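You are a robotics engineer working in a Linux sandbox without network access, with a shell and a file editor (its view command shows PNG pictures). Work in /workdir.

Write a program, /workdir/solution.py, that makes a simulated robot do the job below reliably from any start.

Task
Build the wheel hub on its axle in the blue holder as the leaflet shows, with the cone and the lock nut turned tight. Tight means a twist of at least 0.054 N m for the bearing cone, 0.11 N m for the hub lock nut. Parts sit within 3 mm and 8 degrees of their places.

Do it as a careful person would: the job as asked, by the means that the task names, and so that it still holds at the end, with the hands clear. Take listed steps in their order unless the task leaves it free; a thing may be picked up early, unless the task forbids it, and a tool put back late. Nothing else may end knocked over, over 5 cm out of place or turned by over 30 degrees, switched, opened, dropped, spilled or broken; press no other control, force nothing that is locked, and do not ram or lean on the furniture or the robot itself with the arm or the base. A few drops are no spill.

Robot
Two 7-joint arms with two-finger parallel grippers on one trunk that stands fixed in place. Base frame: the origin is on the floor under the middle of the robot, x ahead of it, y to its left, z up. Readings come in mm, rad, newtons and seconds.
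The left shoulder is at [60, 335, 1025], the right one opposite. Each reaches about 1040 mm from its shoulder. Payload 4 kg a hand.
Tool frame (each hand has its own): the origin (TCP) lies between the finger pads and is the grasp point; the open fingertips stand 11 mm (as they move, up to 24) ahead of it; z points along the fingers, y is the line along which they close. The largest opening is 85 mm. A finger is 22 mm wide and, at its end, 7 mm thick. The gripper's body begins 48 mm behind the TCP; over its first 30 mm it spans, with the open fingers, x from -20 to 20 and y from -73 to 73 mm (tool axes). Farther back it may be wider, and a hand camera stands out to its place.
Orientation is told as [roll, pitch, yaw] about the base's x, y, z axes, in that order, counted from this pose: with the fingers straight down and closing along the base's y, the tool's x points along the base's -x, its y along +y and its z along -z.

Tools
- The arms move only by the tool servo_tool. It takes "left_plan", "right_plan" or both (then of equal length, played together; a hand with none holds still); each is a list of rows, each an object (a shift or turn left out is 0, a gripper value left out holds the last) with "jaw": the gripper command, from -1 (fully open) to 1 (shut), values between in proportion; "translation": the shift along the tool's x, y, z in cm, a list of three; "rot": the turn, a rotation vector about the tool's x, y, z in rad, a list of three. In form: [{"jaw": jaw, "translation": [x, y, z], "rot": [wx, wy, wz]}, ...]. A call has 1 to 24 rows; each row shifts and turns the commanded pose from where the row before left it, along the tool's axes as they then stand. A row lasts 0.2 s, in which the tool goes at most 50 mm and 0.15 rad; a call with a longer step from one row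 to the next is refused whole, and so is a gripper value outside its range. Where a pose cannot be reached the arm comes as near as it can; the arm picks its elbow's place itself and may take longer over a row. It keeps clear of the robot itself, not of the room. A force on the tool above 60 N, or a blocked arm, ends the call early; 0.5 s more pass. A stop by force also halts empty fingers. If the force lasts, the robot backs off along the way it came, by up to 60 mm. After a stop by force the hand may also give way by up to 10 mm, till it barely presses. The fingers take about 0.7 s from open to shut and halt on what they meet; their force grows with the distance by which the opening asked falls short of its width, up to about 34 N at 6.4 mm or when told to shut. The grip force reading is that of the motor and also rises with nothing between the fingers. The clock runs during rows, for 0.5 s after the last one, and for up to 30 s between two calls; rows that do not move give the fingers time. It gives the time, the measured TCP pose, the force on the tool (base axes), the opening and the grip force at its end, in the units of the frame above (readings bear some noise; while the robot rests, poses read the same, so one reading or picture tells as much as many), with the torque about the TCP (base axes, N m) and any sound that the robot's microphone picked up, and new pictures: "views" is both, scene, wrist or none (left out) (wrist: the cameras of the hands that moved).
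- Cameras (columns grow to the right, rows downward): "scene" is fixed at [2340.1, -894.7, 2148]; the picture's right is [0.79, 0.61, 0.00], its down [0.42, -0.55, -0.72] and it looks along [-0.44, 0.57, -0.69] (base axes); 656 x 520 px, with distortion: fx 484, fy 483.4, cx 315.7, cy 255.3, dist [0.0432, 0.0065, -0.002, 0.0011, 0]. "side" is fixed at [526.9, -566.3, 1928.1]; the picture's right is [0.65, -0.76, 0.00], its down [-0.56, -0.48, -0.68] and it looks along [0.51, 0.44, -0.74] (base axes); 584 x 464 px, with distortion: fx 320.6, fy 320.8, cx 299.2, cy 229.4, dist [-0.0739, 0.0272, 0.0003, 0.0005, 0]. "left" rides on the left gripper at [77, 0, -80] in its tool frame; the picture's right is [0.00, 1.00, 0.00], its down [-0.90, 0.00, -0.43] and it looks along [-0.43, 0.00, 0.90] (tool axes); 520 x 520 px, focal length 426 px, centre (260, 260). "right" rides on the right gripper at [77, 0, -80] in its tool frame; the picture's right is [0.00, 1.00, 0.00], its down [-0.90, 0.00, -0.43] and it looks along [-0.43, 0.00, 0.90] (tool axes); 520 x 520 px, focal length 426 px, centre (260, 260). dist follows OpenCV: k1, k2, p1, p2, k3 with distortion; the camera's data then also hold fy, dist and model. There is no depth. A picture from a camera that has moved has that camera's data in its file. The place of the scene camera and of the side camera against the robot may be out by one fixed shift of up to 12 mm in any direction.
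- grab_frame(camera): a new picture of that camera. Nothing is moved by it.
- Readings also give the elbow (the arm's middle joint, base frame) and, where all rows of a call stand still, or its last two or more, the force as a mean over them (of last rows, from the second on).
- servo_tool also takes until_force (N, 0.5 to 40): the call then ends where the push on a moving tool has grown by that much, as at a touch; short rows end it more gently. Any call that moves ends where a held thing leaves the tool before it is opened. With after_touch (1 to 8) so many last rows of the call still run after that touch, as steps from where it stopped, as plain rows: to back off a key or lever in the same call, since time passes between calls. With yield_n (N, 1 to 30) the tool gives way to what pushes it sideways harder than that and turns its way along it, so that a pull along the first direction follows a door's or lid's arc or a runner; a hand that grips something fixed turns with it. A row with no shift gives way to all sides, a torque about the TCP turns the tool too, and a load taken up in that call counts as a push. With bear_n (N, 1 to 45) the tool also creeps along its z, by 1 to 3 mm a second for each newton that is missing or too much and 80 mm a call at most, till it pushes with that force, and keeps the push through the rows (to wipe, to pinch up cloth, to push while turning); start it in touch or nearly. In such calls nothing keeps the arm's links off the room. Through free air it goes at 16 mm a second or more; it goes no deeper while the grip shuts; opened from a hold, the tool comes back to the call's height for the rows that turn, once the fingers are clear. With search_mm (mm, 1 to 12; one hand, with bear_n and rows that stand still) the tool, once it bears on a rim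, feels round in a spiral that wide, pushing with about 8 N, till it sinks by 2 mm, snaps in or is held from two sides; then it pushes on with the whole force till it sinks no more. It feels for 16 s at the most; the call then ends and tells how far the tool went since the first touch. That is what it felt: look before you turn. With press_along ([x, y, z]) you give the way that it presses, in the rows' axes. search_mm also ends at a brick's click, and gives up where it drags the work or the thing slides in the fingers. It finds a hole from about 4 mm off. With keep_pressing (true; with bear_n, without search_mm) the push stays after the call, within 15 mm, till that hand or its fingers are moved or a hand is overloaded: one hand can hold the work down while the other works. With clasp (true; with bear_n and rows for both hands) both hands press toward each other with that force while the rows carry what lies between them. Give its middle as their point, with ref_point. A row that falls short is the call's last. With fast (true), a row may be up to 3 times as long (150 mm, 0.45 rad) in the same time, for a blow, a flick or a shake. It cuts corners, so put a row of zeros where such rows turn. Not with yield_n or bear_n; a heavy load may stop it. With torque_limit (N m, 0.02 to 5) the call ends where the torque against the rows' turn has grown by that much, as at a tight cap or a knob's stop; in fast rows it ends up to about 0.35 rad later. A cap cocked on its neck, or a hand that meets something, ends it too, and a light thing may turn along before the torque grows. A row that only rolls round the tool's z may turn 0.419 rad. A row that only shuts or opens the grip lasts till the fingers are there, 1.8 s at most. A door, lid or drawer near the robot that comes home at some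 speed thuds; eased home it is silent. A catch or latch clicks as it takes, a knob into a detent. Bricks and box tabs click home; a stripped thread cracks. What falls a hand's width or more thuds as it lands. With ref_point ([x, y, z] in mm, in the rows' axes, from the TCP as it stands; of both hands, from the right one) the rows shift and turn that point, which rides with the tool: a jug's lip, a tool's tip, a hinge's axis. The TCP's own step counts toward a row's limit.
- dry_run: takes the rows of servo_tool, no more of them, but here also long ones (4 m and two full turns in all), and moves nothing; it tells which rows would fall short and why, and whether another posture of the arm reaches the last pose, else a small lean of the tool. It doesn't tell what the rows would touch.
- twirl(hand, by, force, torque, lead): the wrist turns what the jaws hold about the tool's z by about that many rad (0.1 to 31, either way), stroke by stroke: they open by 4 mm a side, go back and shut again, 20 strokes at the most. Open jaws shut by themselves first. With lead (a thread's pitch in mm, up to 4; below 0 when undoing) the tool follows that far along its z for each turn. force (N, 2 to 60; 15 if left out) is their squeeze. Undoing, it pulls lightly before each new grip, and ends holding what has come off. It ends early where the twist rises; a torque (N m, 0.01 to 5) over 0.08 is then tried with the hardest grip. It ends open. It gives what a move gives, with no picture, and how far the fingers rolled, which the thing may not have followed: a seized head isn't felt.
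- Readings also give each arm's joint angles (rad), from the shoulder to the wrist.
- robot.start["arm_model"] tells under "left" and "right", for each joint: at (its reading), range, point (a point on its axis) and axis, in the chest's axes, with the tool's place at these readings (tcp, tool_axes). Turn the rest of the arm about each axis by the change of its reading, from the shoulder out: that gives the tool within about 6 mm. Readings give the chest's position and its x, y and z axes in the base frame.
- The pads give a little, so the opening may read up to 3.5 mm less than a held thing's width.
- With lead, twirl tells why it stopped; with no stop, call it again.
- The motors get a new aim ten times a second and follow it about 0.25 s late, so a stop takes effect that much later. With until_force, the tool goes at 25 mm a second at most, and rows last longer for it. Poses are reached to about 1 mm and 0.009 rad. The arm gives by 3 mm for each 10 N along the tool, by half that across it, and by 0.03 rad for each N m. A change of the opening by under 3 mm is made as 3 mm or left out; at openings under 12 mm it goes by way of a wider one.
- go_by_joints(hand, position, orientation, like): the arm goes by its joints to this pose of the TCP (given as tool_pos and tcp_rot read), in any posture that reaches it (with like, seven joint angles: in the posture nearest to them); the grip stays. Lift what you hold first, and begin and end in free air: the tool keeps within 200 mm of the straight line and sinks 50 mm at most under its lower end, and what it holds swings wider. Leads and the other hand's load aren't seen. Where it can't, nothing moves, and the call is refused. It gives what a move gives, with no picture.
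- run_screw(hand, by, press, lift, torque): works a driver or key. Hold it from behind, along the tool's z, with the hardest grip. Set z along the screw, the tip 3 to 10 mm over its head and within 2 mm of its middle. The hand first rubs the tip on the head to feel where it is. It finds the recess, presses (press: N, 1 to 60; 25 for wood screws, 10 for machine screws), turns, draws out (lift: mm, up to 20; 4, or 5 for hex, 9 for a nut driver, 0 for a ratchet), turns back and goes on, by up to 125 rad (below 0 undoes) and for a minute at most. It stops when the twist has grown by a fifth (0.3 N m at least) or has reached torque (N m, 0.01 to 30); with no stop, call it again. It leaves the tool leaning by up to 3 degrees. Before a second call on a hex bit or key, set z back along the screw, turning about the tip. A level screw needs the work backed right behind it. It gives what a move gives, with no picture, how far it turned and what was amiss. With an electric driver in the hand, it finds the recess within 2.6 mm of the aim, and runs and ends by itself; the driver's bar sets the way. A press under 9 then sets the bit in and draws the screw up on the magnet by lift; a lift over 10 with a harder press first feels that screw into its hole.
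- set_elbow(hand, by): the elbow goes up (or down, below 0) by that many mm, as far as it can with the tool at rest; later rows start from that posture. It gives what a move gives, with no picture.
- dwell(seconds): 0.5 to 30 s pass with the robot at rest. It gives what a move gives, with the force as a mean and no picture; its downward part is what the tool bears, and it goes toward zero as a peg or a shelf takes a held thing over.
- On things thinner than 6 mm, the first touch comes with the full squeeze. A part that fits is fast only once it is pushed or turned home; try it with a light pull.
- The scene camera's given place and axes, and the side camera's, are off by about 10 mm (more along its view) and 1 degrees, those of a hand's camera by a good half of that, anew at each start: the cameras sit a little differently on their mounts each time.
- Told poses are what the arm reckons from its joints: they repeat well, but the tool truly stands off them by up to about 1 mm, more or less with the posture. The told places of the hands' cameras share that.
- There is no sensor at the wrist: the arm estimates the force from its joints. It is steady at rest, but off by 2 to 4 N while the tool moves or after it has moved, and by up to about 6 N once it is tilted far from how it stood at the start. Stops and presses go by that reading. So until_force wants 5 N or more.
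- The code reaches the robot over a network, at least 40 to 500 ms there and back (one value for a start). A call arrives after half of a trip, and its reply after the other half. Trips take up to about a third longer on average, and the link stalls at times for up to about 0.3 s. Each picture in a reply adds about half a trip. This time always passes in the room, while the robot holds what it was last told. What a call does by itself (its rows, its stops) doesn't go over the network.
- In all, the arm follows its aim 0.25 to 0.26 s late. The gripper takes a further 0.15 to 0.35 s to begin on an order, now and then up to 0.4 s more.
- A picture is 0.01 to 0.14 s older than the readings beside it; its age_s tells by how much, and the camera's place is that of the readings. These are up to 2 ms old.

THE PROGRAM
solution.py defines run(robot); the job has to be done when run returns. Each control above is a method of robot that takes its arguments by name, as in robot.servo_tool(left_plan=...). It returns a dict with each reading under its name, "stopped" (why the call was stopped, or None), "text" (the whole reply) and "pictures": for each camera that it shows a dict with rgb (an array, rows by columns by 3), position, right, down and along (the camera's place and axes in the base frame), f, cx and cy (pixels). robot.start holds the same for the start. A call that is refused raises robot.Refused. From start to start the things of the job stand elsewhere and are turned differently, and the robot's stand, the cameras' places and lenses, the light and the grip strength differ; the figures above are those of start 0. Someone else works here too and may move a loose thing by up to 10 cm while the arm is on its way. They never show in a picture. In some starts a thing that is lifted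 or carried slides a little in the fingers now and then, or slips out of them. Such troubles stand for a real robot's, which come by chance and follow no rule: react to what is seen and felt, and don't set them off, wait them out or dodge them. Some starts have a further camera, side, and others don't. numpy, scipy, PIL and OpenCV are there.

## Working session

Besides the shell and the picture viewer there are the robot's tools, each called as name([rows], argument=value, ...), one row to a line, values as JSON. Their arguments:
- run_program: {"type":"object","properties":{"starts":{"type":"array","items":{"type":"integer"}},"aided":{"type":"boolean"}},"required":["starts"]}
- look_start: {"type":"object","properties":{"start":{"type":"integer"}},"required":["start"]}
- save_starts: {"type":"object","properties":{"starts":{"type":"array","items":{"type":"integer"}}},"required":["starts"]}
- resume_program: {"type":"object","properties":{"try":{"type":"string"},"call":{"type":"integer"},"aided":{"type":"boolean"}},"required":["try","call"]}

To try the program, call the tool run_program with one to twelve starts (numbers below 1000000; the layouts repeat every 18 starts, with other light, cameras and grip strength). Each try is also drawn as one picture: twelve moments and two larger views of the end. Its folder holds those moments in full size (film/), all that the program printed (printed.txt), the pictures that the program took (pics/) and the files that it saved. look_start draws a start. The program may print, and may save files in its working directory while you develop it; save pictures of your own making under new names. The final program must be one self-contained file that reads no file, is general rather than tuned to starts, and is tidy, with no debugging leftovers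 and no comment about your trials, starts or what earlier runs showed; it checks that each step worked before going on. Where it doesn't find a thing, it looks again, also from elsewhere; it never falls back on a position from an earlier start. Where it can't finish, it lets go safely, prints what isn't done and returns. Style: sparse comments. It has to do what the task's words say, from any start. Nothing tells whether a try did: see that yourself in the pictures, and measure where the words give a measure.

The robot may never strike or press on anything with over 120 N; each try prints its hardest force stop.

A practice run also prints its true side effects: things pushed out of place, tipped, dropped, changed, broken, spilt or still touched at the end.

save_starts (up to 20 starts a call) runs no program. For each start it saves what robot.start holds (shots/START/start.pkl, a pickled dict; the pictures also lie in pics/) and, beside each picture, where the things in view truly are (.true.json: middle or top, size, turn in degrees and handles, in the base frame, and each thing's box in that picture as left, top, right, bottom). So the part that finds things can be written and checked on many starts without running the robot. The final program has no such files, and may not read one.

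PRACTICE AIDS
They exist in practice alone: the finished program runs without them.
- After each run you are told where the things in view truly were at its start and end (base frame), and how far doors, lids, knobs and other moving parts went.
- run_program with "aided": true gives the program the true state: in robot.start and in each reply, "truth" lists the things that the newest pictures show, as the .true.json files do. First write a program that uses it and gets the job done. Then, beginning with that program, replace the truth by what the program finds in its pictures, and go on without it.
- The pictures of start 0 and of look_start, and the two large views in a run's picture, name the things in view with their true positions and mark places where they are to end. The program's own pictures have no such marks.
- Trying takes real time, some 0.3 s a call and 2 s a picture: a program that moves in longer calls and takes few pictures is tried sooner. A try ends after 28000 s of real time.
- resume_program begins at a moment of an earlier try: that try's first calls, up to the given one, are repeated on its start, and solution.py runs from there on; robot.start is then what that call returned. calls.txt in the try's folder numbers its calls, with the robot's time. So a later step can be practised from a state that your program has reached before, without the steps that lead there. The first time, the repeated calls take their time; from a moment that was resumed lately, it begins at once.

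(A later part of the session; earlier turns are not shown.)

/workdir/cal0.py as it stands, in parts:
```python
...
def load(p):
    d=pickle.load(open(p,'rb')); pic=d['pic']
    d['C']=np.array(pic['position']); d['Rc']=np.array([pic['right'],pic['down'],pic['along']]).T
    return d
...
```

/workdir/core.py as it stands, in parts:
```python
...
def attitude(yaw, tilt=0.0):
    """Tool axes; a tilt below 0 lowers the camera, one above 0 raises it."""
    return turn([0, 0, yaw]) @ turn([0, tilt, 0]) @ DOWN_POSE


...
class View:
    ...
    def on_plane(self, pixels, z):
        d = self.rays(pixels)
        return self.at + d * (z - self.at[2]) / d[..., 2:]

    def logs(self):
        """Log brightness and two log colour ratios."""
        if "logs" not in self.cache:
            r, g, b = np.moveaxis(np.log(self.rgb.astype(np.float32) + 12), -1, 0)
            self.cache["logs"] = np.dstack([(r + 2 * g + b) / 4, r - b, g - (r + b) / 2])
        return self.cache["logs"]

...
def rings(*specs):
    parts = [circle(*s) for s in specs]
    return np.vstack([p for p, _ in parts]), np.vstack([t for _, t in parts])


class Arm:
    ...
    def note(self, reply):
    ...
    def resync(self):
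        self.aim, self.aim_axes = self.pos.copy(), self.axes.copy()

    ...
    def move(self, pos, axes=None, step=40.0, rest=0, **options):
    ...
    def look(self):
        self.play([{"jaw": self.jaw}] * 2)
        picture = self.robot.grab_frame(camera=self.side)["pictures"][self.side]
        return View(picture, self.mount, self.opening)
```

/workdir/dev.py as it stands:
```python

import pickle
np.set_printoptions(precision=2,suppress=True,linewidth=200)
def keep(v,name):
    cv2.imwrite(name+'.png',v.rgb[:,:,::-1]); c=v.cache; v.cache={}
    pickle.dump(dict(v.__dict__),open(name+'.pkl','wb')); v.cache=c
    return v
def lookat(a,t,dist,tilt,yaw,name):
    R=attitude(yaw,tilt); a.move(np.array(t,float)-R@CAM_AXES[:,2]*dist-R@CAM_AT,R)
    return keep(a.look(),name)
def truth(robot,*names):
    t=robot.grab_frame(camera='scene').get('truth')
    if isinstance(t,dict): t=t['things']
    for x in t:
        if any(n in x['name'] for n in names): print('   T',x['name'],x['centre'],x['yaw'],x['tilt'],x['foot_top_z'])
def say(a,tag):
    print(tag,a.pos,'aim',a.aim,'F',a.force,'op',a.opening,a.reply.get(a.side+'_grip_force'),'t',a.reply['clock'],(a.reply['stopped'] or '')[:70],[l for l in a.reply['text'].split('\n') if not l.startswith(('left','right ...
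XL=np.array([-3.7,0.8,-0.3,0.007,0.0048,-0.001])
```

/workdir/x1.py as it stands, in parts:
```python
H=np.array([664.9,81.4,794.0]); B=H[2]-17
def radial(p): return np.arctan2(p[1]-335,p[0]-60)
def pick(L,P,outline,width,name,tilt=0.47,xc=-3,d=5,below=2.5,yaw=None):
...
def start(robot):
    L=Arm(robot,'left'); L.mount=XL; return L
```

resume_program(try="runs/014_start3", call=259, aided=true)

```text
start 3: the program ran to its end; ended at 737 s after 34 calls; force stops 0; side effects: none; picture: runs/015_start3/film.png
truly, at the start (base frame, mm): hub axle middle [586.0, 219.0, 833.0], turned -96.0 degrees; dust ring middle [618.0, -77.0, 770.0], turned -102.0 degrees; ball cage middle [667.0, -88.0, 771.0], turned -102.0 degrees; hub shell middle [563.0, 127.0, 783.0], turned 154.0 degrees; ball cage middle [656.0, -137.0, 771.0], turned -102.0 degrees; dust ring middle [607.0, -126.0, 770.0], turned -102.0 degrees; brass spacer middle [597.0, -175.0, 770.0], turned -102.0 degrees; bearing cone middle [560.0, 26.0, 761.0], turned 83.0 degrees; hub lock nut middle [646.0, -186.0, 772.0], turned -102.0 degrees; axle block middle [586.0, 219.0, 764.0], turned -96.0 degrees; hub parts board middle [656.0, -137.0, 762.0], turned -102.0 degrees; leaflet middle [688.0, 522.0, 883.0], turned -77.0 degrees; hand brush middle [750.0, -350.0, 789.0], turned 5.0 degrees
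truly, at the end (base frame, mm): hub axle middle [664.0, 80.0, 850.0], turned -95.0 degrees; hub shell middle [665.0, 80.0, 850.0], turned 87.0 degrees; dust ring middle [664.0, 80.0, 883.0], turned -134.0 degrees; bearing cone middle [664.0, 80.0, 883.0], turned 110.0 degrees; axle block middle [586.0, 219.0, 764.0], turned -96.0 degrees; hub parts board middle [657.0, -135.0, 762.0], turned -102.0 degrees; leaflet middle [688.0, 522.0, 883.0], turned -77.0 degrees
0.0 t 508.5  ['fingers rolled: 12.566', 'strokes: 6']
   T hub lock nut [665.0, 80.0, 907.0] -113.0 0 [903.0, 911.0]
at [664.7  81.  928.9] aim [665.   81.5 928.3] F [-0.5 -3.8 -1.5] op 30.4 0.1 t 509.8  []
tw [663.8  79.7 927.3] aim [665.   81.5 928.3] F [-1.6 -3.1  0.8] op 26.0 0.0 t 567.9  ['fingers rolled: 12.566', 'strokes: 6']
   T hub lock nut [665.0, 80.0, 905.0] -112.0 0 [901.0, 909.0]
at [665.1  81.6 925.9] aim [665.   81.5 926.3] F [-0.1 -2.9 -0.4] op 29.9 0.1 t 569.2  []
tw [663.8  81.3 924.7] aim [665.   81.5 926.3] F [-0.8 -1.8 -1.6] op 26.5 0.0 t 634.1  ['fingers rolled: 12.566', 'strokes: 7']
   T hub lock nut [665.0, 80.0, 903.0] -110.0 0 [899.0, 907.0]
at [665.   81.7 924.1] aim [665.   81.5 924.3] F [-0.2 -1.3 -0.8] op 30.4 0.2 t 635.4  []
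tw [665.   81.  923.9] aim [665.   81.5 924.3] F [ 0.7 -1.8 -1.4] op 26.5 0.0 t 647.5 the twist at the wrist rose to the torque asked for ['fingers rolled: 0.035', 'strokes: 2']
tw 0.20 [665.6  80.4 924.8] aim [665.    81.5  924.29] F [-1.4 -0.9 -0.7] op 29.1 0.1 t 661.1 the twist at the wrist rose to the torque asked for ['fingers rolled: 0.384', 'strokes: 2']
[-0.002, -0.005, 2.19]
   T hub axle [665.0, 80.0, 850.0] -94.0 0 [777.0, 923.0]
tw 0.25 [663.8  81.3 924.8] aim [665.    81.5  924.29] F [-1.6 -1.6 -0.2] op 29.9 0.0 t 678.6  ['fingers rolled: 1.204', 'strokes: 2']
[0.0, -0.004, 2.286]
   T hub axle [664.0, 80.0, 850.0] -95.0 0 [777.0, 923.0]
tw 0.30 [664.3  81.2 923.2] aim [665.    81.5  924.29] F [ 0.4 -0.6 -1.5] op 29.1 0.0 t 695.8  ['fingers rolled: 1.204', 'strokes: 2']
[-0.003, 0.002, 2.068]
   T hub axle [665.0, 80.0, 850.0] -85.0 0 [777.0, 923.0]
tw 0.40 [665.   81.5 924.4] aim [665.    81.5  924.29] F [-0.7 -0.1 -1.8] op 29.1 0.0 t 705.5  ['fingers rolled: 1.204', 'strokes: 2']
[0.002, 0.002, 1.602]
   T hub axle [665.0, 80.0, 850.0] -95.0 0 [777.0, 923.0]
tw 0.50 [664.4  81.  924.2] aim [665.    81.5  924.29] F [-0.3 -3.1 -1.3] op 26.8 0.0 t 716.5  ['fingers rolled: 1.204', 'strokes: 2']
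[-0.003, 0.0, 1.599]
   T hub axle [664.0, 80.0, 850.0] -95.0 0 [777.0, 923.0]
tw 0.70 [665.1  81.8 923.9] aim [665.    81.5  924.29] F [-0.1 -1.1  0. ] op 29.9 0.1 t 727.1  ['fingers rolled: 1.204', 'strokes: 2']
[0.002, 0.0, 1.6]
   T hub axle [664.0, 80.0, 850.0] -95.0 0 [777.0, 923.0]
tw 1.00 [665.4  81.8 924.3] aim [665.    81.5  924.29] F [ 0.2  0.1 -1. ] op 29.9 0.0 t 737.1  ['fingers rolled: 1.204', 'strokes: 2']
[0.002, -0.002, 1.602]
   T hub axle [664.0, 80.0, 850.0] -95.0 0 [777.0, 923.0]
```

```bash
cd /workdir; sed -n 268,276p runs/015_start3/calls.txt; sed -i "s/def truth(robot,\*names):/def truth(robot,*names,cam='left'):/; s/camera='scene'/camera=cam/" dev.py; cat > e12.py <<'E'
def run(robot):
    L=start(robot); L.jaw=1-2*30/85; H[:2]=665,81.5; top=906.2
    truth(robot,'nut','hub axle','bearing')
    for tq in (0.12,0.16,0.18,0.2,0.22,0.25,0.3,0.5):
        L.resync(); L.move(np.r_[H[:2],top-6+23.6],attitude(np.radians(160)))
        L.note(robot.twirl(hand='left',by=0.7,lead=1.0,torque=tq)); say(L,'tw %.2f'%tq); print(L.reply['left_tcp_rot']); truth(robot,'nut','hub axle','bearing')
    lookat(L,np.r_[H[:2],905],170,-0.2,np.pi,'side')
E
cat core.py dev.py x1.py e12.py > solution.py
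```

```text
268 634.1 s twirl
269 634.1 s grab_frame
270 635.4 s servo_tool
271 647.5 s twirl
272 647.6 s grab_frame
273 648.9 s servo_tool
274 661.1 s twirl
275 661.2 s grab_frame
276 662.8 s servo_tool
```

resume_program(try="runs/015_start3", call=270, aided=true)

```text
start 3: the program ran to its end; ended at 736 s after 28 calls; force stops 0; side effects: none; picture: runs/016_start3/film.png
truly, at the start (base frame, mm): hub axle middle [586.0, 219.0, 833.0], turned -96.0 degrees; dust ring middle [618.0, -77.0, 770.0], turned -102.0 degrees; ball cage middle [667.0, -88.0, 771.0], turned -102.0 degrees; hub shell middle [563.0, 127.0, 783.0], turned 154.0 degrees; ball cage middle [656.0, -137.0, 771.0], turned -102.0 degrees; dust ring middle [607.0, -126.0, 770.0], turned -102.0 degrees; brass spacer middle [597.0, -175.0, 770.0], turned -102.0 degrees; bearing cone middle [560.0, 26.0, 761.0], turned 83.0 degrees; hub lock nut middle [646.0, -186.0, 772.0], turned -102.0 degrees; axle block middle [586.0, 219.0, 764.0], turned -96.0 degrees; hub parts board middle [656.0, -137.0, 762.0], turned -102.0 degrees; leaflet middle [688.0, 522.0, 883.0], turned -77.0 degrees; hand brush middle [750.0, -350.0, 789.0], turned 5.0 degrees
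truly, at the end (base frame, mm): hub axle middle [665.0, 80.0, 850.0], turned -95.0 degrees; hub shell middle [666.0, 80.0, 850.0], turned 74.0 degrees; dust ring middle [665.0, 80.0, 883.0], turned -145.0 degrees; brass spacer middle [665.0, 80.0, 897.0], turned -84.0 degrees; bearing cone middle [665.0, 80.0, 883.0], turned 110.0 degrees; hub lock nut middle [665.0, 80.0, 903.0], turned -146.0 degrees; axle block middle [586.0, 219.0, 764.0], turned -96.0 degrees; hub parts board middle [657.0, -135.0, 762.0], turned -102.0 degrees
.  -0.7] op 26.5 0.1 t 660.6 the twist at the wrist rose to the torque asked for ['fingers rolled: 0.157', 'strokes: 2']
[-0.004, 0.0, 2.522]
   T hub axle [665.0, 80.0, 850.0] -95.0 0 [777.0, 923.0]
   T bearing cone [665.0, 80.0, 883.0] 110.0 0 [872.0, 894.0]
   T hub lock nut [665.0, 80.0, 903.0] -125.0 0 [899.0, 907.0]
tw 0.18 [665.2  80.2 923.7] aim [665.   81.5 923.8] F [-0.5 -0.5  0.1] op 29.1 0.0 t 674.0 the twist at the wrist rose to the torque asked for ['fingers rolled: 0.314', 'strokes: 2']
[0.002, 0.001, 2.424]
   T hub axle [664.0, 80.0, 850.0] -94.0 0 [777.0, 923.0]
   T bearing cone [664.0, 80.0, 883.0] 111.0 0 [872.0, 894.0]
   T hub lock nut [664.0, 80.0, 903.0] -130.0 0 [899.0, 907.0]
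tw 0.20 [664.7  82.3 923.3] aim [665.   81.5 923.8] F [-0.6 -1.7 -0.7] op 29.1 0.0 t 687.7 the twist at the wrist rose to the torque asked for ['fingers rolled: 0.436', 'strokes: 2']
[0.002, -0.002, 2.306]
   T hub axle [665.0, 80.0, 850.0] -95.0 0 [777.0, 923.0]
   T bearing cone [665.0, 80.0, 883.0] 110.0 0 [872.0, 894.0]
   T hub lock nut [665.0, 80.0, 903.0] -136.0 0 [899.0, 907.0]
tw 0.22 [664.7  81.  924. ] aim [665.   81.5 923.8] F [-3.2 -1.2 -1.4] op 30.4 0.0 t 701.9 the twist at the wrist rose to the torque asked for ['fingers rolled: 0.524', 'strokes: 2']
[-0.004, 0.002, 2.176]
   T hub axle [666.0, 80.0, 850.0] -95.0 0 [777.0, 923.0]
   T bearing cone [666.0, 80.0, 883.0] 109.0 0 [872.0, 894.0]
   T hub lock nut [666.0, 80.0, 903.0] -144.0 0 [899.0, 907.0]
tw 0.25 [664.6  81.  924.8] aim [665.   81.5 923.8] F [-0.1 -0.7 -0.5] op 30.4 0.0 t 717.8  ['fingers rolled: 0.698', 'strokes: 2']
[0.0, 0.003, 2.302]
   T hub axle [665.0, 80.0, 850.0] -87.0 0 [777.0, 923.0]
   T bearing cone [665.0, 80.0, 883.0] 117.0 0 [872.0, 894.0]
   T hub lock nut [665.0, 80.0, 903.0] -137.0 0 [899.0, 907.0]
tw 0.30 [664.5  82.  923.9] aim [665.   81.5 923.8] F [-0.1 -1.9  0.8] op 30.4 0.0 t 725.3  ['fingers rolled: 0.698', 'strokes: 1']
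[-0.002, 0.002, 2.091]
   T hub axle [665.0, 80.0, 850.0] -95.0 0 [777.0, 923.0]
   T bearing cone [665.0, 80.0, 883.0] 110.0 0 [872.0, 894.0]
   T hub lock nut [665.0, 80.0, 903.0] -146.0 0 [899.0, 907.0]
tw 0.50 [665.1  81.4 923.5] aim [665.   81.5 923.8] F [ 0.3 -2.6 -1.9] op 30.4 0.0 t 733.3  ['fingers rolled: 0.698', 'strokes: 1']
[0.0, -0.003, 2.089]
   T hub axle [665.0, 80.0, 850.0] -95.0 0 [777.0, 923.0]
   T bearing cone [665.0, 80.0, 883.0] 110.0 0 [872.0, 894.0]
   T hub lock nut [665.0, 80.0, 903.0] -146.0 0 [899.0, 907.0]
```

```bash
cd /workdir; head -9 runs/016_start3/printed.txt | cut -c1-220
```

```text
   T hub axle [665.0, 80.0, 850.0] -95.0 0 [777.0, 923.0]
   T bearing cone [665.0, 80.0, 883.0] 110.0 0 [872.0, 894.0]
   T hub lock nut [665.0, 80.0, 903.0] -110.0 0 [899.0, 907.0]
tw 0.12 [664.5  81.3 923.5] aim [665.   81.5 923.8] F [ 0.7 -1.8 -1. ] op 26.5 0.0 t 647.5 the twist at the wrist rose to the torque asked for ['fingers rolled: 0.035', 'strokes: 2']
[-0.004, 0.0, 2.683]
   T hub axle [665.0, 80.0, 850.0] -94.0 0 [777.0, 923.0]
   T bearing cone [665.0, 80.0, 883.0] 111.0 0 [872.0, 894.0]
   T hub lock nut [665.0, 80.0, 903.0] -116.0 0 [899.0, 907.0]
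tw 0.16 [664.5  81.2 923.6] aim [665.   81.5 923.8] F [-1.5 -3.  -0.7] op 26.5 0.1 t 660.6 the twist at the wrist rose to the torque asked for ['fingers rolled: 0.157', 'strokes: 2']
```

```bash
cd /workdir; sed -n 190,196p runs/010_start3/calls.txt
cat > e12.py <<'E'
def run(robot):
    L=start(robot); L.jaw=1-2*32/85; H[:2]=664.6,81.5
    L.move([664.6,81.5,911.5],attitude(np.radians(200)))
    L.note(robot.twirl(hand='left',by=4.8,lead=1.0,torque=0.05)); say(L,'tw');truth(robot,'hub axle','bearing')
    for tq in (0.025,0.035,0.045,0.055,0.065,0.075,0.09,0.12):
        L.resync(); L.move([664.6,81.5,910.8],attitude(np.radians(200)))
        L.note(robot.twirl(hand='left',by=1.5,lead=1.0,torque=tq)); print(tq,L.reply['fingers rolled'],L.reply['stopped']); truth(robot,'hub axle','bearing')
E
cat core.py dev.py x1.py e12.py > solution.py
```

```text
190 251.1 s grab_frame
191 282.5 s twirl
192 282.6 s grab_frame
193 313.9 s twirl
194 314.0 s grab_frame
195 353.3 s twirl
196 353.4 s grab_frame
```

resume_program(try="runs/010_start3", call=193, aided=true)

```text
start 3: the program ran to its end; ended at 451 s after 27 calls; force stops 0; side effects: none; picture: runs/017_start3/film.png
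truly, at the start (base frame, mm): hub axle middle [586.0, 219.0, 833.0], turned -96.0 degrees; dust ring middle [618.0, -77.0, 770.0], turned -102.0 degrees; ball cage middle [667.0, -88.0, 771.0], turned -102.0 degrees; hub shell middle [563.0, 127.0, 783.0], turned 154.0 degrees; ball cage middle [656.0, -137.0, 771.0], turned -102.0 degrees; dust ring middle [607.0, -126.0, 770.0], turned -102.0 degrees; brass spacer middle [597.0, -175.0, 770.0], turned -102.0 degrees; bearing cone middle [560.0, 26.0, 761.0], turned 83.0 degrees; hub lock nut middle [646.0, -186.0, 772.0], turned -102.0 degrees; axle block middle [586.0, 219.0, 764.0], turned -96.0 degrees; hub parts board middle [656.0, -137.0, 762.0], turned -102.0 degrees; leaflet middle [688.0, 522.0, 883.0], turned -77.0 degrees; hand brush middle [750.0, -350.0, 789.0], turned 5.0 degrees
truly, at the end (base frame, mm): hub axle middle [665.0, 80.0, 850.0], turned -94.0 degrees; hub shell middle [664.0, 80.0, 850.0], turned 128.0 degrees; dust ring middle [665.0, 80.0, 883.0], turned -92.0 degrees; brass spacer middle [597.0, -174.0, 770.0], turned -102.0 degrees; bearing cone middle [665.0, 80.0, 883.0], turned 110.0 degrees; hub lock nut middle [646.0, -185.0, 772.0], turned -102.0 degrees; axle block middle [586.0, 219.0, 764.0], turned -96.0 degrees; hub parts board middle [657.0, -136.0, 762.0], turned -102.0 degrees; leaflet middle [688.0, 522.0, 883.0], turned -77.0 degrees
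tw [663.5  80.  910.5] aim [664.6  81.5 911.5] F [-0.4  0.3  1.6] op 32.0 0.0 t 340.6  ['fingers rolled: 4.8', 'strokes: 3']
   T hub axle [664.0, 80.0, 850.0] -95.0 0 [777.0, 923.0]
   T bearing cone [664.0, 80.0, 884.0] -158.0 0 [873.0, 895.0]
0.025 1.169 the twist at the wrist rose to the torque asked for
   T hub axle [665.0, 80.0, 850.0] -94.0 0 [777.0, 923.0]
   T bearing cone [665.0, 80.0, 883.0] 123.0 0 [872.0, 894.0]
0.035 0.035 the twist at the wrist rose to the torque asked for
   T hub axle [665.0, 80.0, 850.0] -93.0 0 [777.0, 923.0]
   T bearing cone [665.0, 80.0, 883.0] 114.0 0 [872.0, 894.0]
0.045 0.035 the twist at the wrist rose to the torque asked for
   T hub axle [665.0, 80.0, 850.0] -93.0 0 [777.0, 923.0]
   T bearing cone [665.0, 80.0, 883.0] 112.0 0 [872.0, 894.0]
0.055 0.035 the twist at the wrist rose to the torque asked for
   T hub axle [665.0, 80.0, 850.0] -92.0 0 [777.0, 923.0]
   T bearing cone [665.0, 80.0, 883.0] 113.0 0 [872.0, 894.0]
0.065 0.052 the twist at the wrist rose to the torque asked for
   T hub axle [664.0, 80.0, 850.0] -93.0 0 [777.0, 923.0]
   T bearing cone [664.0, 80.0, 883.0] 111.0 0 [872.0, 894.0]
0.075 0.035 the twist at the wrist rose to the torque asked for
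   T hub axle [665.0, 80.0, 850.0] -93.0 0 [777.0, 923.0]
   T bearing cone [665.0, 80.0, 883.0] 112.0 0 [872.0, 894.0]
0.09 0.035 the twist at the wrist rose to the torque asked for
   T hub axle [665.0, 80.0, 850.0] -93.0 0 [777.0, 923.0]
   T bearing cone [665.0, 80.0, 883.0] 112.0 0 [872.0, 894.0]
0.12 0.157 the twist at the wrist rose to the torque asked for
   T hub axle [665.0, 80.0, 850.0] -94.0 0 [777.0, 923.0]
   T bearing cone [665.0, 80.0, 883.0] 110.0 0 [872.0, 894.0]
```

```bash
cd /workdir
sed -n 203,222p runs/014_start3/calls.txt | tr '\n' ';'; cat > e13.py <<'E'
def trial(L,off,half,name,tilt=0.47):
    R=attitude(radial(H)+np.pi,tilt); o=R@off; T=np.r_[H[:2],B+146+half]-o
    for d in [(0,0),(1,0),(-1,0),(0,1),(0,-1),(1.8,0),(-1.8,0),(0,1.8),(0,-1.8),(2,2),(-2,-2),(2.5,-2.5)]:
        L.move(T+[d[0],d[1],4],R,step=8); p0=L.pos-T
        st=L.move(T+[d[0],d[1],-9],step=1.2,until_force=8); p=L.pos-T
        print(name,d,p0,p,bool(st))
        if p[2]>-5:
            L.note(L.robot.servo_tool(left_plan=[{'jaw':1}]*4,bear_n=8,search_mm=4,press_along=(R.T@[0,0,-1]).tolist())); L.resync()
            print('   search',L.pos-T,[l for l in L.reply['text'].split('\n') if not l.startswith(('left','right','chest','head'))]); truth(L.robot,name)
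        L.move(np.r_[L.aim[:2],T[2]+5],step=5)
def run(robot):
    L=start(robot); L.jaw=1-2*32/85
    L.move(L.aim+[0,0,60]); H[:2]=664.5,81.5
    off=pick(L,[597.5,-173,772],rings((9,0),(5,0)),18,'spacer'); trial(L,off,2.5,'spacer')
E
cat core.py dev.py x1.py e13.py > solution.py
```

```text
203 383.9 s servo_tool;204 384.7 s servo_tool;205 386.6 s servo_tool;206 388.0 s servo_tool;207 388.9 s servo_tool;208 389.0 s grab_frame;209 390.8 s servo_tool;210 392.5 s servo_tool;211 393.7 s servo_tool;212 395.4 s servo_tool;213 396.3 s servo_tool;214 396.4 s grab_frame;215 398.6 s servo_tool;216 400.6 s servo_tool;217 401.7 s servo_tool;218 402.7 s servo_tool;219 402.7 s grab_frame;220 404.0 s servo_tool;221 407.7 s servo_tool;222 408.7 s servo_tool;
```

resume_program(try="runs/012_start3", call=202, aided=true)

```text
start 3: the program ran to its end; ended at 551 s after 60 calls; force stops 0; side effects: hb spacer is still touched; picture: runs/018_start3/film.png
truly, at the start (base frame, mm): hub axle middle [586.0, 219.0, 833.0], turned -96.0 degrees; dust ring middle [618.0, -77.0, 770.0], turned -102.0 degrees; ball cage middle [667.0, -88.0, 771.0], turned -102.0 degrees; hub shell middle [563.0, 127.0, 783.0], turned 154.0 degrees; ball cage middle [656.0, -137.0, 771.0], turned -102.0 degrees; dust ring middle [607.0, -126.0, 770.0], turned -102.0 degrees; brass spacer middle [597.0, -175.0, 770.0], turned -102.0 degrees; bearing cone middle [560.0, 26.0, 761.0], turned 83.0 degrees; hub lock nut middle [646.0, -186.0, 772.0], turned -102.0 degrees; axle block middle [586.0, 219.0, 764.0], turned -96.0 degrees; hub parts board middle [656.0, -137.0, 762.0], turned -102.0 degrees; leaflet middle [688.0, 522.0, 883.0], turned -77.0 degrees; hand brush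 middle [750.0, -350.0, 789.0], turned 5.0 degrees
truly, at the end (base frame, mm): hub axle middle [665.0, 80.0, 850.0], turned -88.0 degrees; hub shell middle [665.0, 80.0, 850.0], turned 134.0 degrees; dust ring middle [665.0, 80.0, 883.0], turned -86.0 degrees; brass spacer middle [667.0, 79.0, 932.0], turned -72.0 degrees; bearing cone middle [665.0, 80.0, 883.0], turned 117.0 degrees; hub lock nut middle [646.0, -185.0, 772.0], turned -102.0 degrees; axle block middle [586.0, 219.0, 764.0], turned -96.0 degrees; hub parts board middle [657.0, -136.0, 762.0], turned -102.0 degrees
spacer at [ 597.18 -173.14  772.  ] 0.7431656878944691
 down [ 592.6 -169.   787.6] aim [ 593.   -169.19  787.44] F [ 0.7 -2.9 -1. ] op 31.7 0.3 t 390.8  []
 grip [ 592.6 -168.9  787.5] aim [ 593.   -169.19  787.44] F [ 0.8 -2.9 -0.9] op 17.9 30.4 t 392.4  []
 off [-2.53 -0.05 18.88]
spacer (0, 0) [0.12 0.01 3.52] [ 0.32 -0.29 -9.38] False
spacer (1, 0) [ 1.92 -0.09  3.22] [ 2.12 -0.29 -9.48] False
spacer (-1, 0) [ 0.62 -0.89  3.72] [ 0.62 -0.89 -9.58] False
spacer (0, 1) [1.22 0.41 3.32] [  2.12   0.31 -10.18] False
spacer (0, -1) [ 2.32 -1.89  2.52] [ 2.52 -2.49 -2.18] True
   search [  2.82  -2.79 -24.48] ['clock: 443.8', 'the left tool went since the first touch: [0.3, -0.3, -0.8]']
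   T brass spacer [667.0, 79.0, 903.0] -75.0 1 [900.0, 905.0]
spacer (1.8, 0) [ 2.02 -0.19  4.02] [ 2.42 -0.59 -9.88] False
spacer (-1.8, 0) [-1.08 -0.59  3.42] [-0.78 -0.39 -1.48] True
   search [  0.92  -1.19 -24.68] ['clock: 472.1', 'the left tool went since the first touch: [0.6, 0.1, -0.3]']
   T brass spacer [666.0, 80.0, 902.0] -73.0 1 [900.0, 905.0]
spacer (0, 1.8) [0.02 1.21 4.72] [ 1.32  1.51 -1.68] True
   search [  1.62  -0.09 -24.68] ['clock: 496.2', 'the left tool went since the first touch: [0.4, -0.3, -0.3]']
   T brass spacer [666.0, 81.0, 902.0] -74.0 1 [900.0, 905.0]
spacer (0, -1.8) [ 0.52 -1.79  4.52] [ 1.02 -2.59 -9.18] False
spacer (2, 2) [2.92 0.91 3.82] [ 3.92  1.21 -1.58] True
   search [ 3.62 -0.09 -1.58] ['clock: 523.2', 'the left tool went since the first touch: [-0.4, -0.8, -0.1]']
   T brass spacer [668.0, 81.0, 926.0] -73.0 3 [922.0, 929.0]
spacer (-2, -2) [-2.28 -2.49  2.82] [-1.68 -2.79 -1.68] True
   search [-1.48 -3.29 -1.88] ['clock: 545.3', 'the left tool went since the first touch: [-0.4, -0.5, -0.1]']
   T brass spacer [663.0, 78.0, 926.0] -72.0 1 [923.0, 928.0]
spacer (2.5, -2.5) [ 2.22 -3.09  2.92] [ 2.42 -2.59 -9.88] False
```

```bash
cd /workdir; cut -c1-330 $(ls -d runs/* | tail -1)/printed.txt | head -30
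```

```text
spacer at [ 597.18 -173.14  772.  ] 0.7431656878944691
 down [ 592.6 -169.   787.6] aim [ 593.   -169.19  787.44] F [ 0.7 -2.9 -1. ] op 31.7 0.3 t 390.8  []
 grip [ 592.6 -168.9  787.5] aim [ 593.   -169.19  787.44] F [ 0.8 -2.9 -0.9] op 17.9 30.4 t 392.4  []
 off [-2.53 -0.05 18.88]
spacer (0, 0) [0.12 0.01 3.52] [ 0.32 -0.29 -9.38] False
spacer (1, 0) [ 1.92 -0.09  3.22] [ 2.12 -0.29 -9.48] False
spacer (-1, 0) [ 0.62 -0.89  3.72] [ 0.62 -0.89 -9.58] False
spacer (0, 1) [1.22 0.41 3.32] [  2.12   0.31 -10.18] False
spacer (0, -1) [ 2.32 -1.89  2.52] [ 2.52 -2.49 -2.18] True
   search [  2.82  -2.79 -24.48] ['clock: 443.8', 'the left tool went since the first touch: [0.3, -0.3, -0.8]']
   T brass spacer [667.0, 79.0, 903.0] -75.0 1 [900.0, 905.0]
spacer (1.8, 0) [ 2.02 -0.19  4.02] [ 2.42 -0.59 -9.88] False
spacer (-1.8, 0) [-1.08 -0.59  3.42] [-0.78 -0.39 -1.48] True
   search [  0.92  -1.19 -24.68] ['clock: 472.1', 'the left tool went since the first touch: [0.6, 0.1, -0.3]']
   T brass spacer [666.0, 80.0, 902.0] -73.0 1 [900.0, 905.0]
spacer (0, 1.8) [0.02 1.21 4.72] [ 1.32  1.51 -1.68] True
   search [  1.62  -0.09 -24.68] ['clock: 496.2', 'the left tool went since the first touch: [0.4, -0.3, -0.3]']
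   T brass spacer [666.0, 81.0, 902.0] -74.0 1 [900.0, 905.0]
spacer (0, -1.8) [ 0.52 -1.79  4.52] [ 1.02 -2.59 -9.18] False
spacer (2, 2) [2.92 0.91 3.82] [ 3.92  1.21 -1.58] True
   search [ 3.62 -0.09 -1.58] ['clock: 523.2', 'the left tool went since the first touch: [-0.4, -0.8, -0.1]']
   T brass spacer [668.0, 81.0, 926.0] -73.0 3 [922.0, 929.0]
spacer (-2, -2) [-2.28 -2.49  2.82] [-1.68 -2.79 -1.68] True
   search [-1.48 -3.29 -1.88] ['clock: 545.3', 'the left tool went since the first touch: [-0.4, -0.5, -0.1]']
   T brass spacer [663.0, 78.0, 926.0] -72.0 1 [923.0, 928.0]
spacer (2.5, -2.5) [ 2.22 -3.09  2.92] [ 2.42 -2.59 -9.88] False
```

```bash
cd /workdir
cat > e14.py <<'E'
SH=np.array([60.,335,1025])
def radial(p): return np.arctan2(p[1]-SH[1],p[0]-SH[0])
def rough_holder(view,bench=750):
    lg=cv2.GaussianBlur(view.logs(),(0,0),1)
    mask=cv2.morphologyEx((lg[...,1]<-0.4).astype(np.uint8),cv2.MORPH_CLOSE,np.ones((3,3)))
    out=[]
    for c in cv2.findContours(mask,cv2.RETR_EXTERNAL,cv2.CHAIN_APPROX_NONE)[0]:
        hull=cv2.convexHull(c); xy=view.on_plane(hull[:,0],bench+10)[:,:2].astype(np.float32)
        area=cv2.contourArea(xy)
        if not 3000<area<13000: continue
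        inside=cv2.fillConvexPoly(np.zeros_like(mask),hull,1)>0
        band=(cv2.dilate(inside.astype(np.uint8),np.ones((17,17)))>0)&~inside
        mid,(w,h),a=cv2.minAreaRect(xy)
        print('cand',np.round(mid),round(area),round(w),round(h),round(a),mask[inside].mean().round(2),np.median(lg[band],0))
        out.append((np.median(lg[band][:,1])+mask[inside].mean(),np.array(mid),np.radians(a+(0 if w>h else 90))))
    return max(out,key=lambda o:o[0])[1:]
def run(robot):
    L=Arm(robot,'left'); R=Arm(robot,'right')
    R.move([380,-450,1100])
    v=keep(View(robot.start['pictures']['left'],L.mount,85),'s0')
    mid,a=rough_holder(v); print('holder',mid,np.degrees(a))
    along=np.array([np.cos(a),np.sin(a)])
    d=mid-SH[:2]; r=np.linalg.norm(d); p=np.r_[SH[:2]+d/r*min(r,610),1050]
    L.move(np.r_[L.aim[:2],max(L.aim[2],1050)])
    for k,rel in enumerate((-2.2,-1.1,0)):
        L.move(p,attitude(radial(p)+np.pi+rel)); keep(L.look(),f's{k+1}'); print(L.pos-p,L.joints)
    if along@[-d[1],d[0]]<0: along=-along
    for k,s in enumerate((150,-20,-190)):
        t=mid+along*s
        lookat(L,np.r_[t,750],410,0.445,radial(t)+np.pi,f's{k+4}'); print(L.pos-L.aim,L.joints)
    t=robot.start['truth']; 
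    pickle.dump(robot.grab_frame(camera='left').get('truth'),open('truth.pkl','wb'))
E
cat core.py dev.py e14.py > solution.py; cat > t1.py <<'E'
exec(open('solution.py').read())
for s in range(18):
    d=pickle.load(open(f'shots/{s}/start.pkl','rb')); print(s)
    print('   ->',rough_holder(View(d['pictures']['left'],np.zeros(6),85)))
E
python3 t1.py
```

```text
0
cand [663.  86.] 7633 84 104 0 0.85 [5.01 0.4  0.01]
   -> (array([662.84,  85.56]), np.float64(1.5727114704332052))
1
cand [449. 487.] 7385 68 109 45 0.9 [4.89 0.28 0.04]
   -> (array([449.22, 487.41]), np.float64(2.3612473057285523))
2
cand [668. 129.] 7790 83 106 1 0.84 [5.08 0.45 0.03]
   -> (array([667.87, 129.3 ]), np.float64(1.5847663897819357))
3
cand [670.  83.] 8028 108 83 90 0.86 [4.92 0.37 0.04]
   -> (array([670.26,  83.4 ]), np.float64(1.5705088385552226))
4
cand [675. 134.] 8472 107 90 90 0.85 [4.93 0.37 0.04]
   -> (array([674.75, 133.53]), np.float64(1.5698578288267526))
5
cand [667.  84.] 7680 104 86 90 0.83 [5.05 0.4  0.02]
   -> (array([666.53,  84.42]), np.float64(1.5691715322138393))
6
cand [672.  79.] 8326 87 107 0 0.87 [4.93 0.3  0.02]
   -> (array([672.02,  79.42]), np.float64(1.5713985913127424))
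7
cand [477. 453.] 6741 66 106 44 0.81 [4.93 0.49 0.01]
   -> (array([476.83, 452.85]), np.float64(2.338295584243004))
8
cand [664.  81.] 7860 82 107 0 0.86 [4.65 0.34 0.01]
   -> (array([663.62,  81.07]), np.float64(1.5738386687089665))
9
cand [662.  74.] 7919 105 85 89 0.85 [5.07 0.37 0.03]
   -> (array([661.86,  74.44]), np.float64(1.5503794686139132))
10
cand [666.  81.] 7720 80 107 0 0.84 [5.01 0.42 0.04]
   -> (array([666.34,  81.44]), np.float64(1.5767862759493378))
11
cand [671.  76.] 7513 105 82 90 0.83 [5.09 0.5  0.  ]
   -> (array([671.48,  76.17]), np.float64(1.5690624757672005))
12
cand [699. 324.] 7050 73 109 2 0.52 [5.32 0.04 0.03]
cand [660.  88.] 7360 82 106 0 0.77 [4.91 0.31 0.04]
   -> (array([660.11,  87.96]), np.float64(1.5714698382840202))
13
cand [472. 460.] 6352 65 102 44 0.83 [4.91 0.52 0.05]
   -> (array([471.59, 459.74]), np.float64(2.3441729810317273))
14
cand [452. 483.] 7747 70 112 44 0.81 [5.01 0.37 0.03]
   -> (array([451.54, 483.22]), np.float64(2.3454069567228153))
15
cand [446. 497.] 6715 65 105 46 0.84 [5.   0.48 0.01]
   -> (array([445.96, 497.03]), np.float64(2.3655668864376334))
16
cand [674.  84.] 8439 109 88 90 0.84 [4.88 0.4  0.03]
   -> (array([674.29,  83.92]), np.float64(1.570171815519273))
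17
cand [671.  71.] 6812 93 88 90 0.87 [4.61 0.38 0.02]
   -> (array([671.08,  71.02]), np.float64(1.5673238310495423))
```

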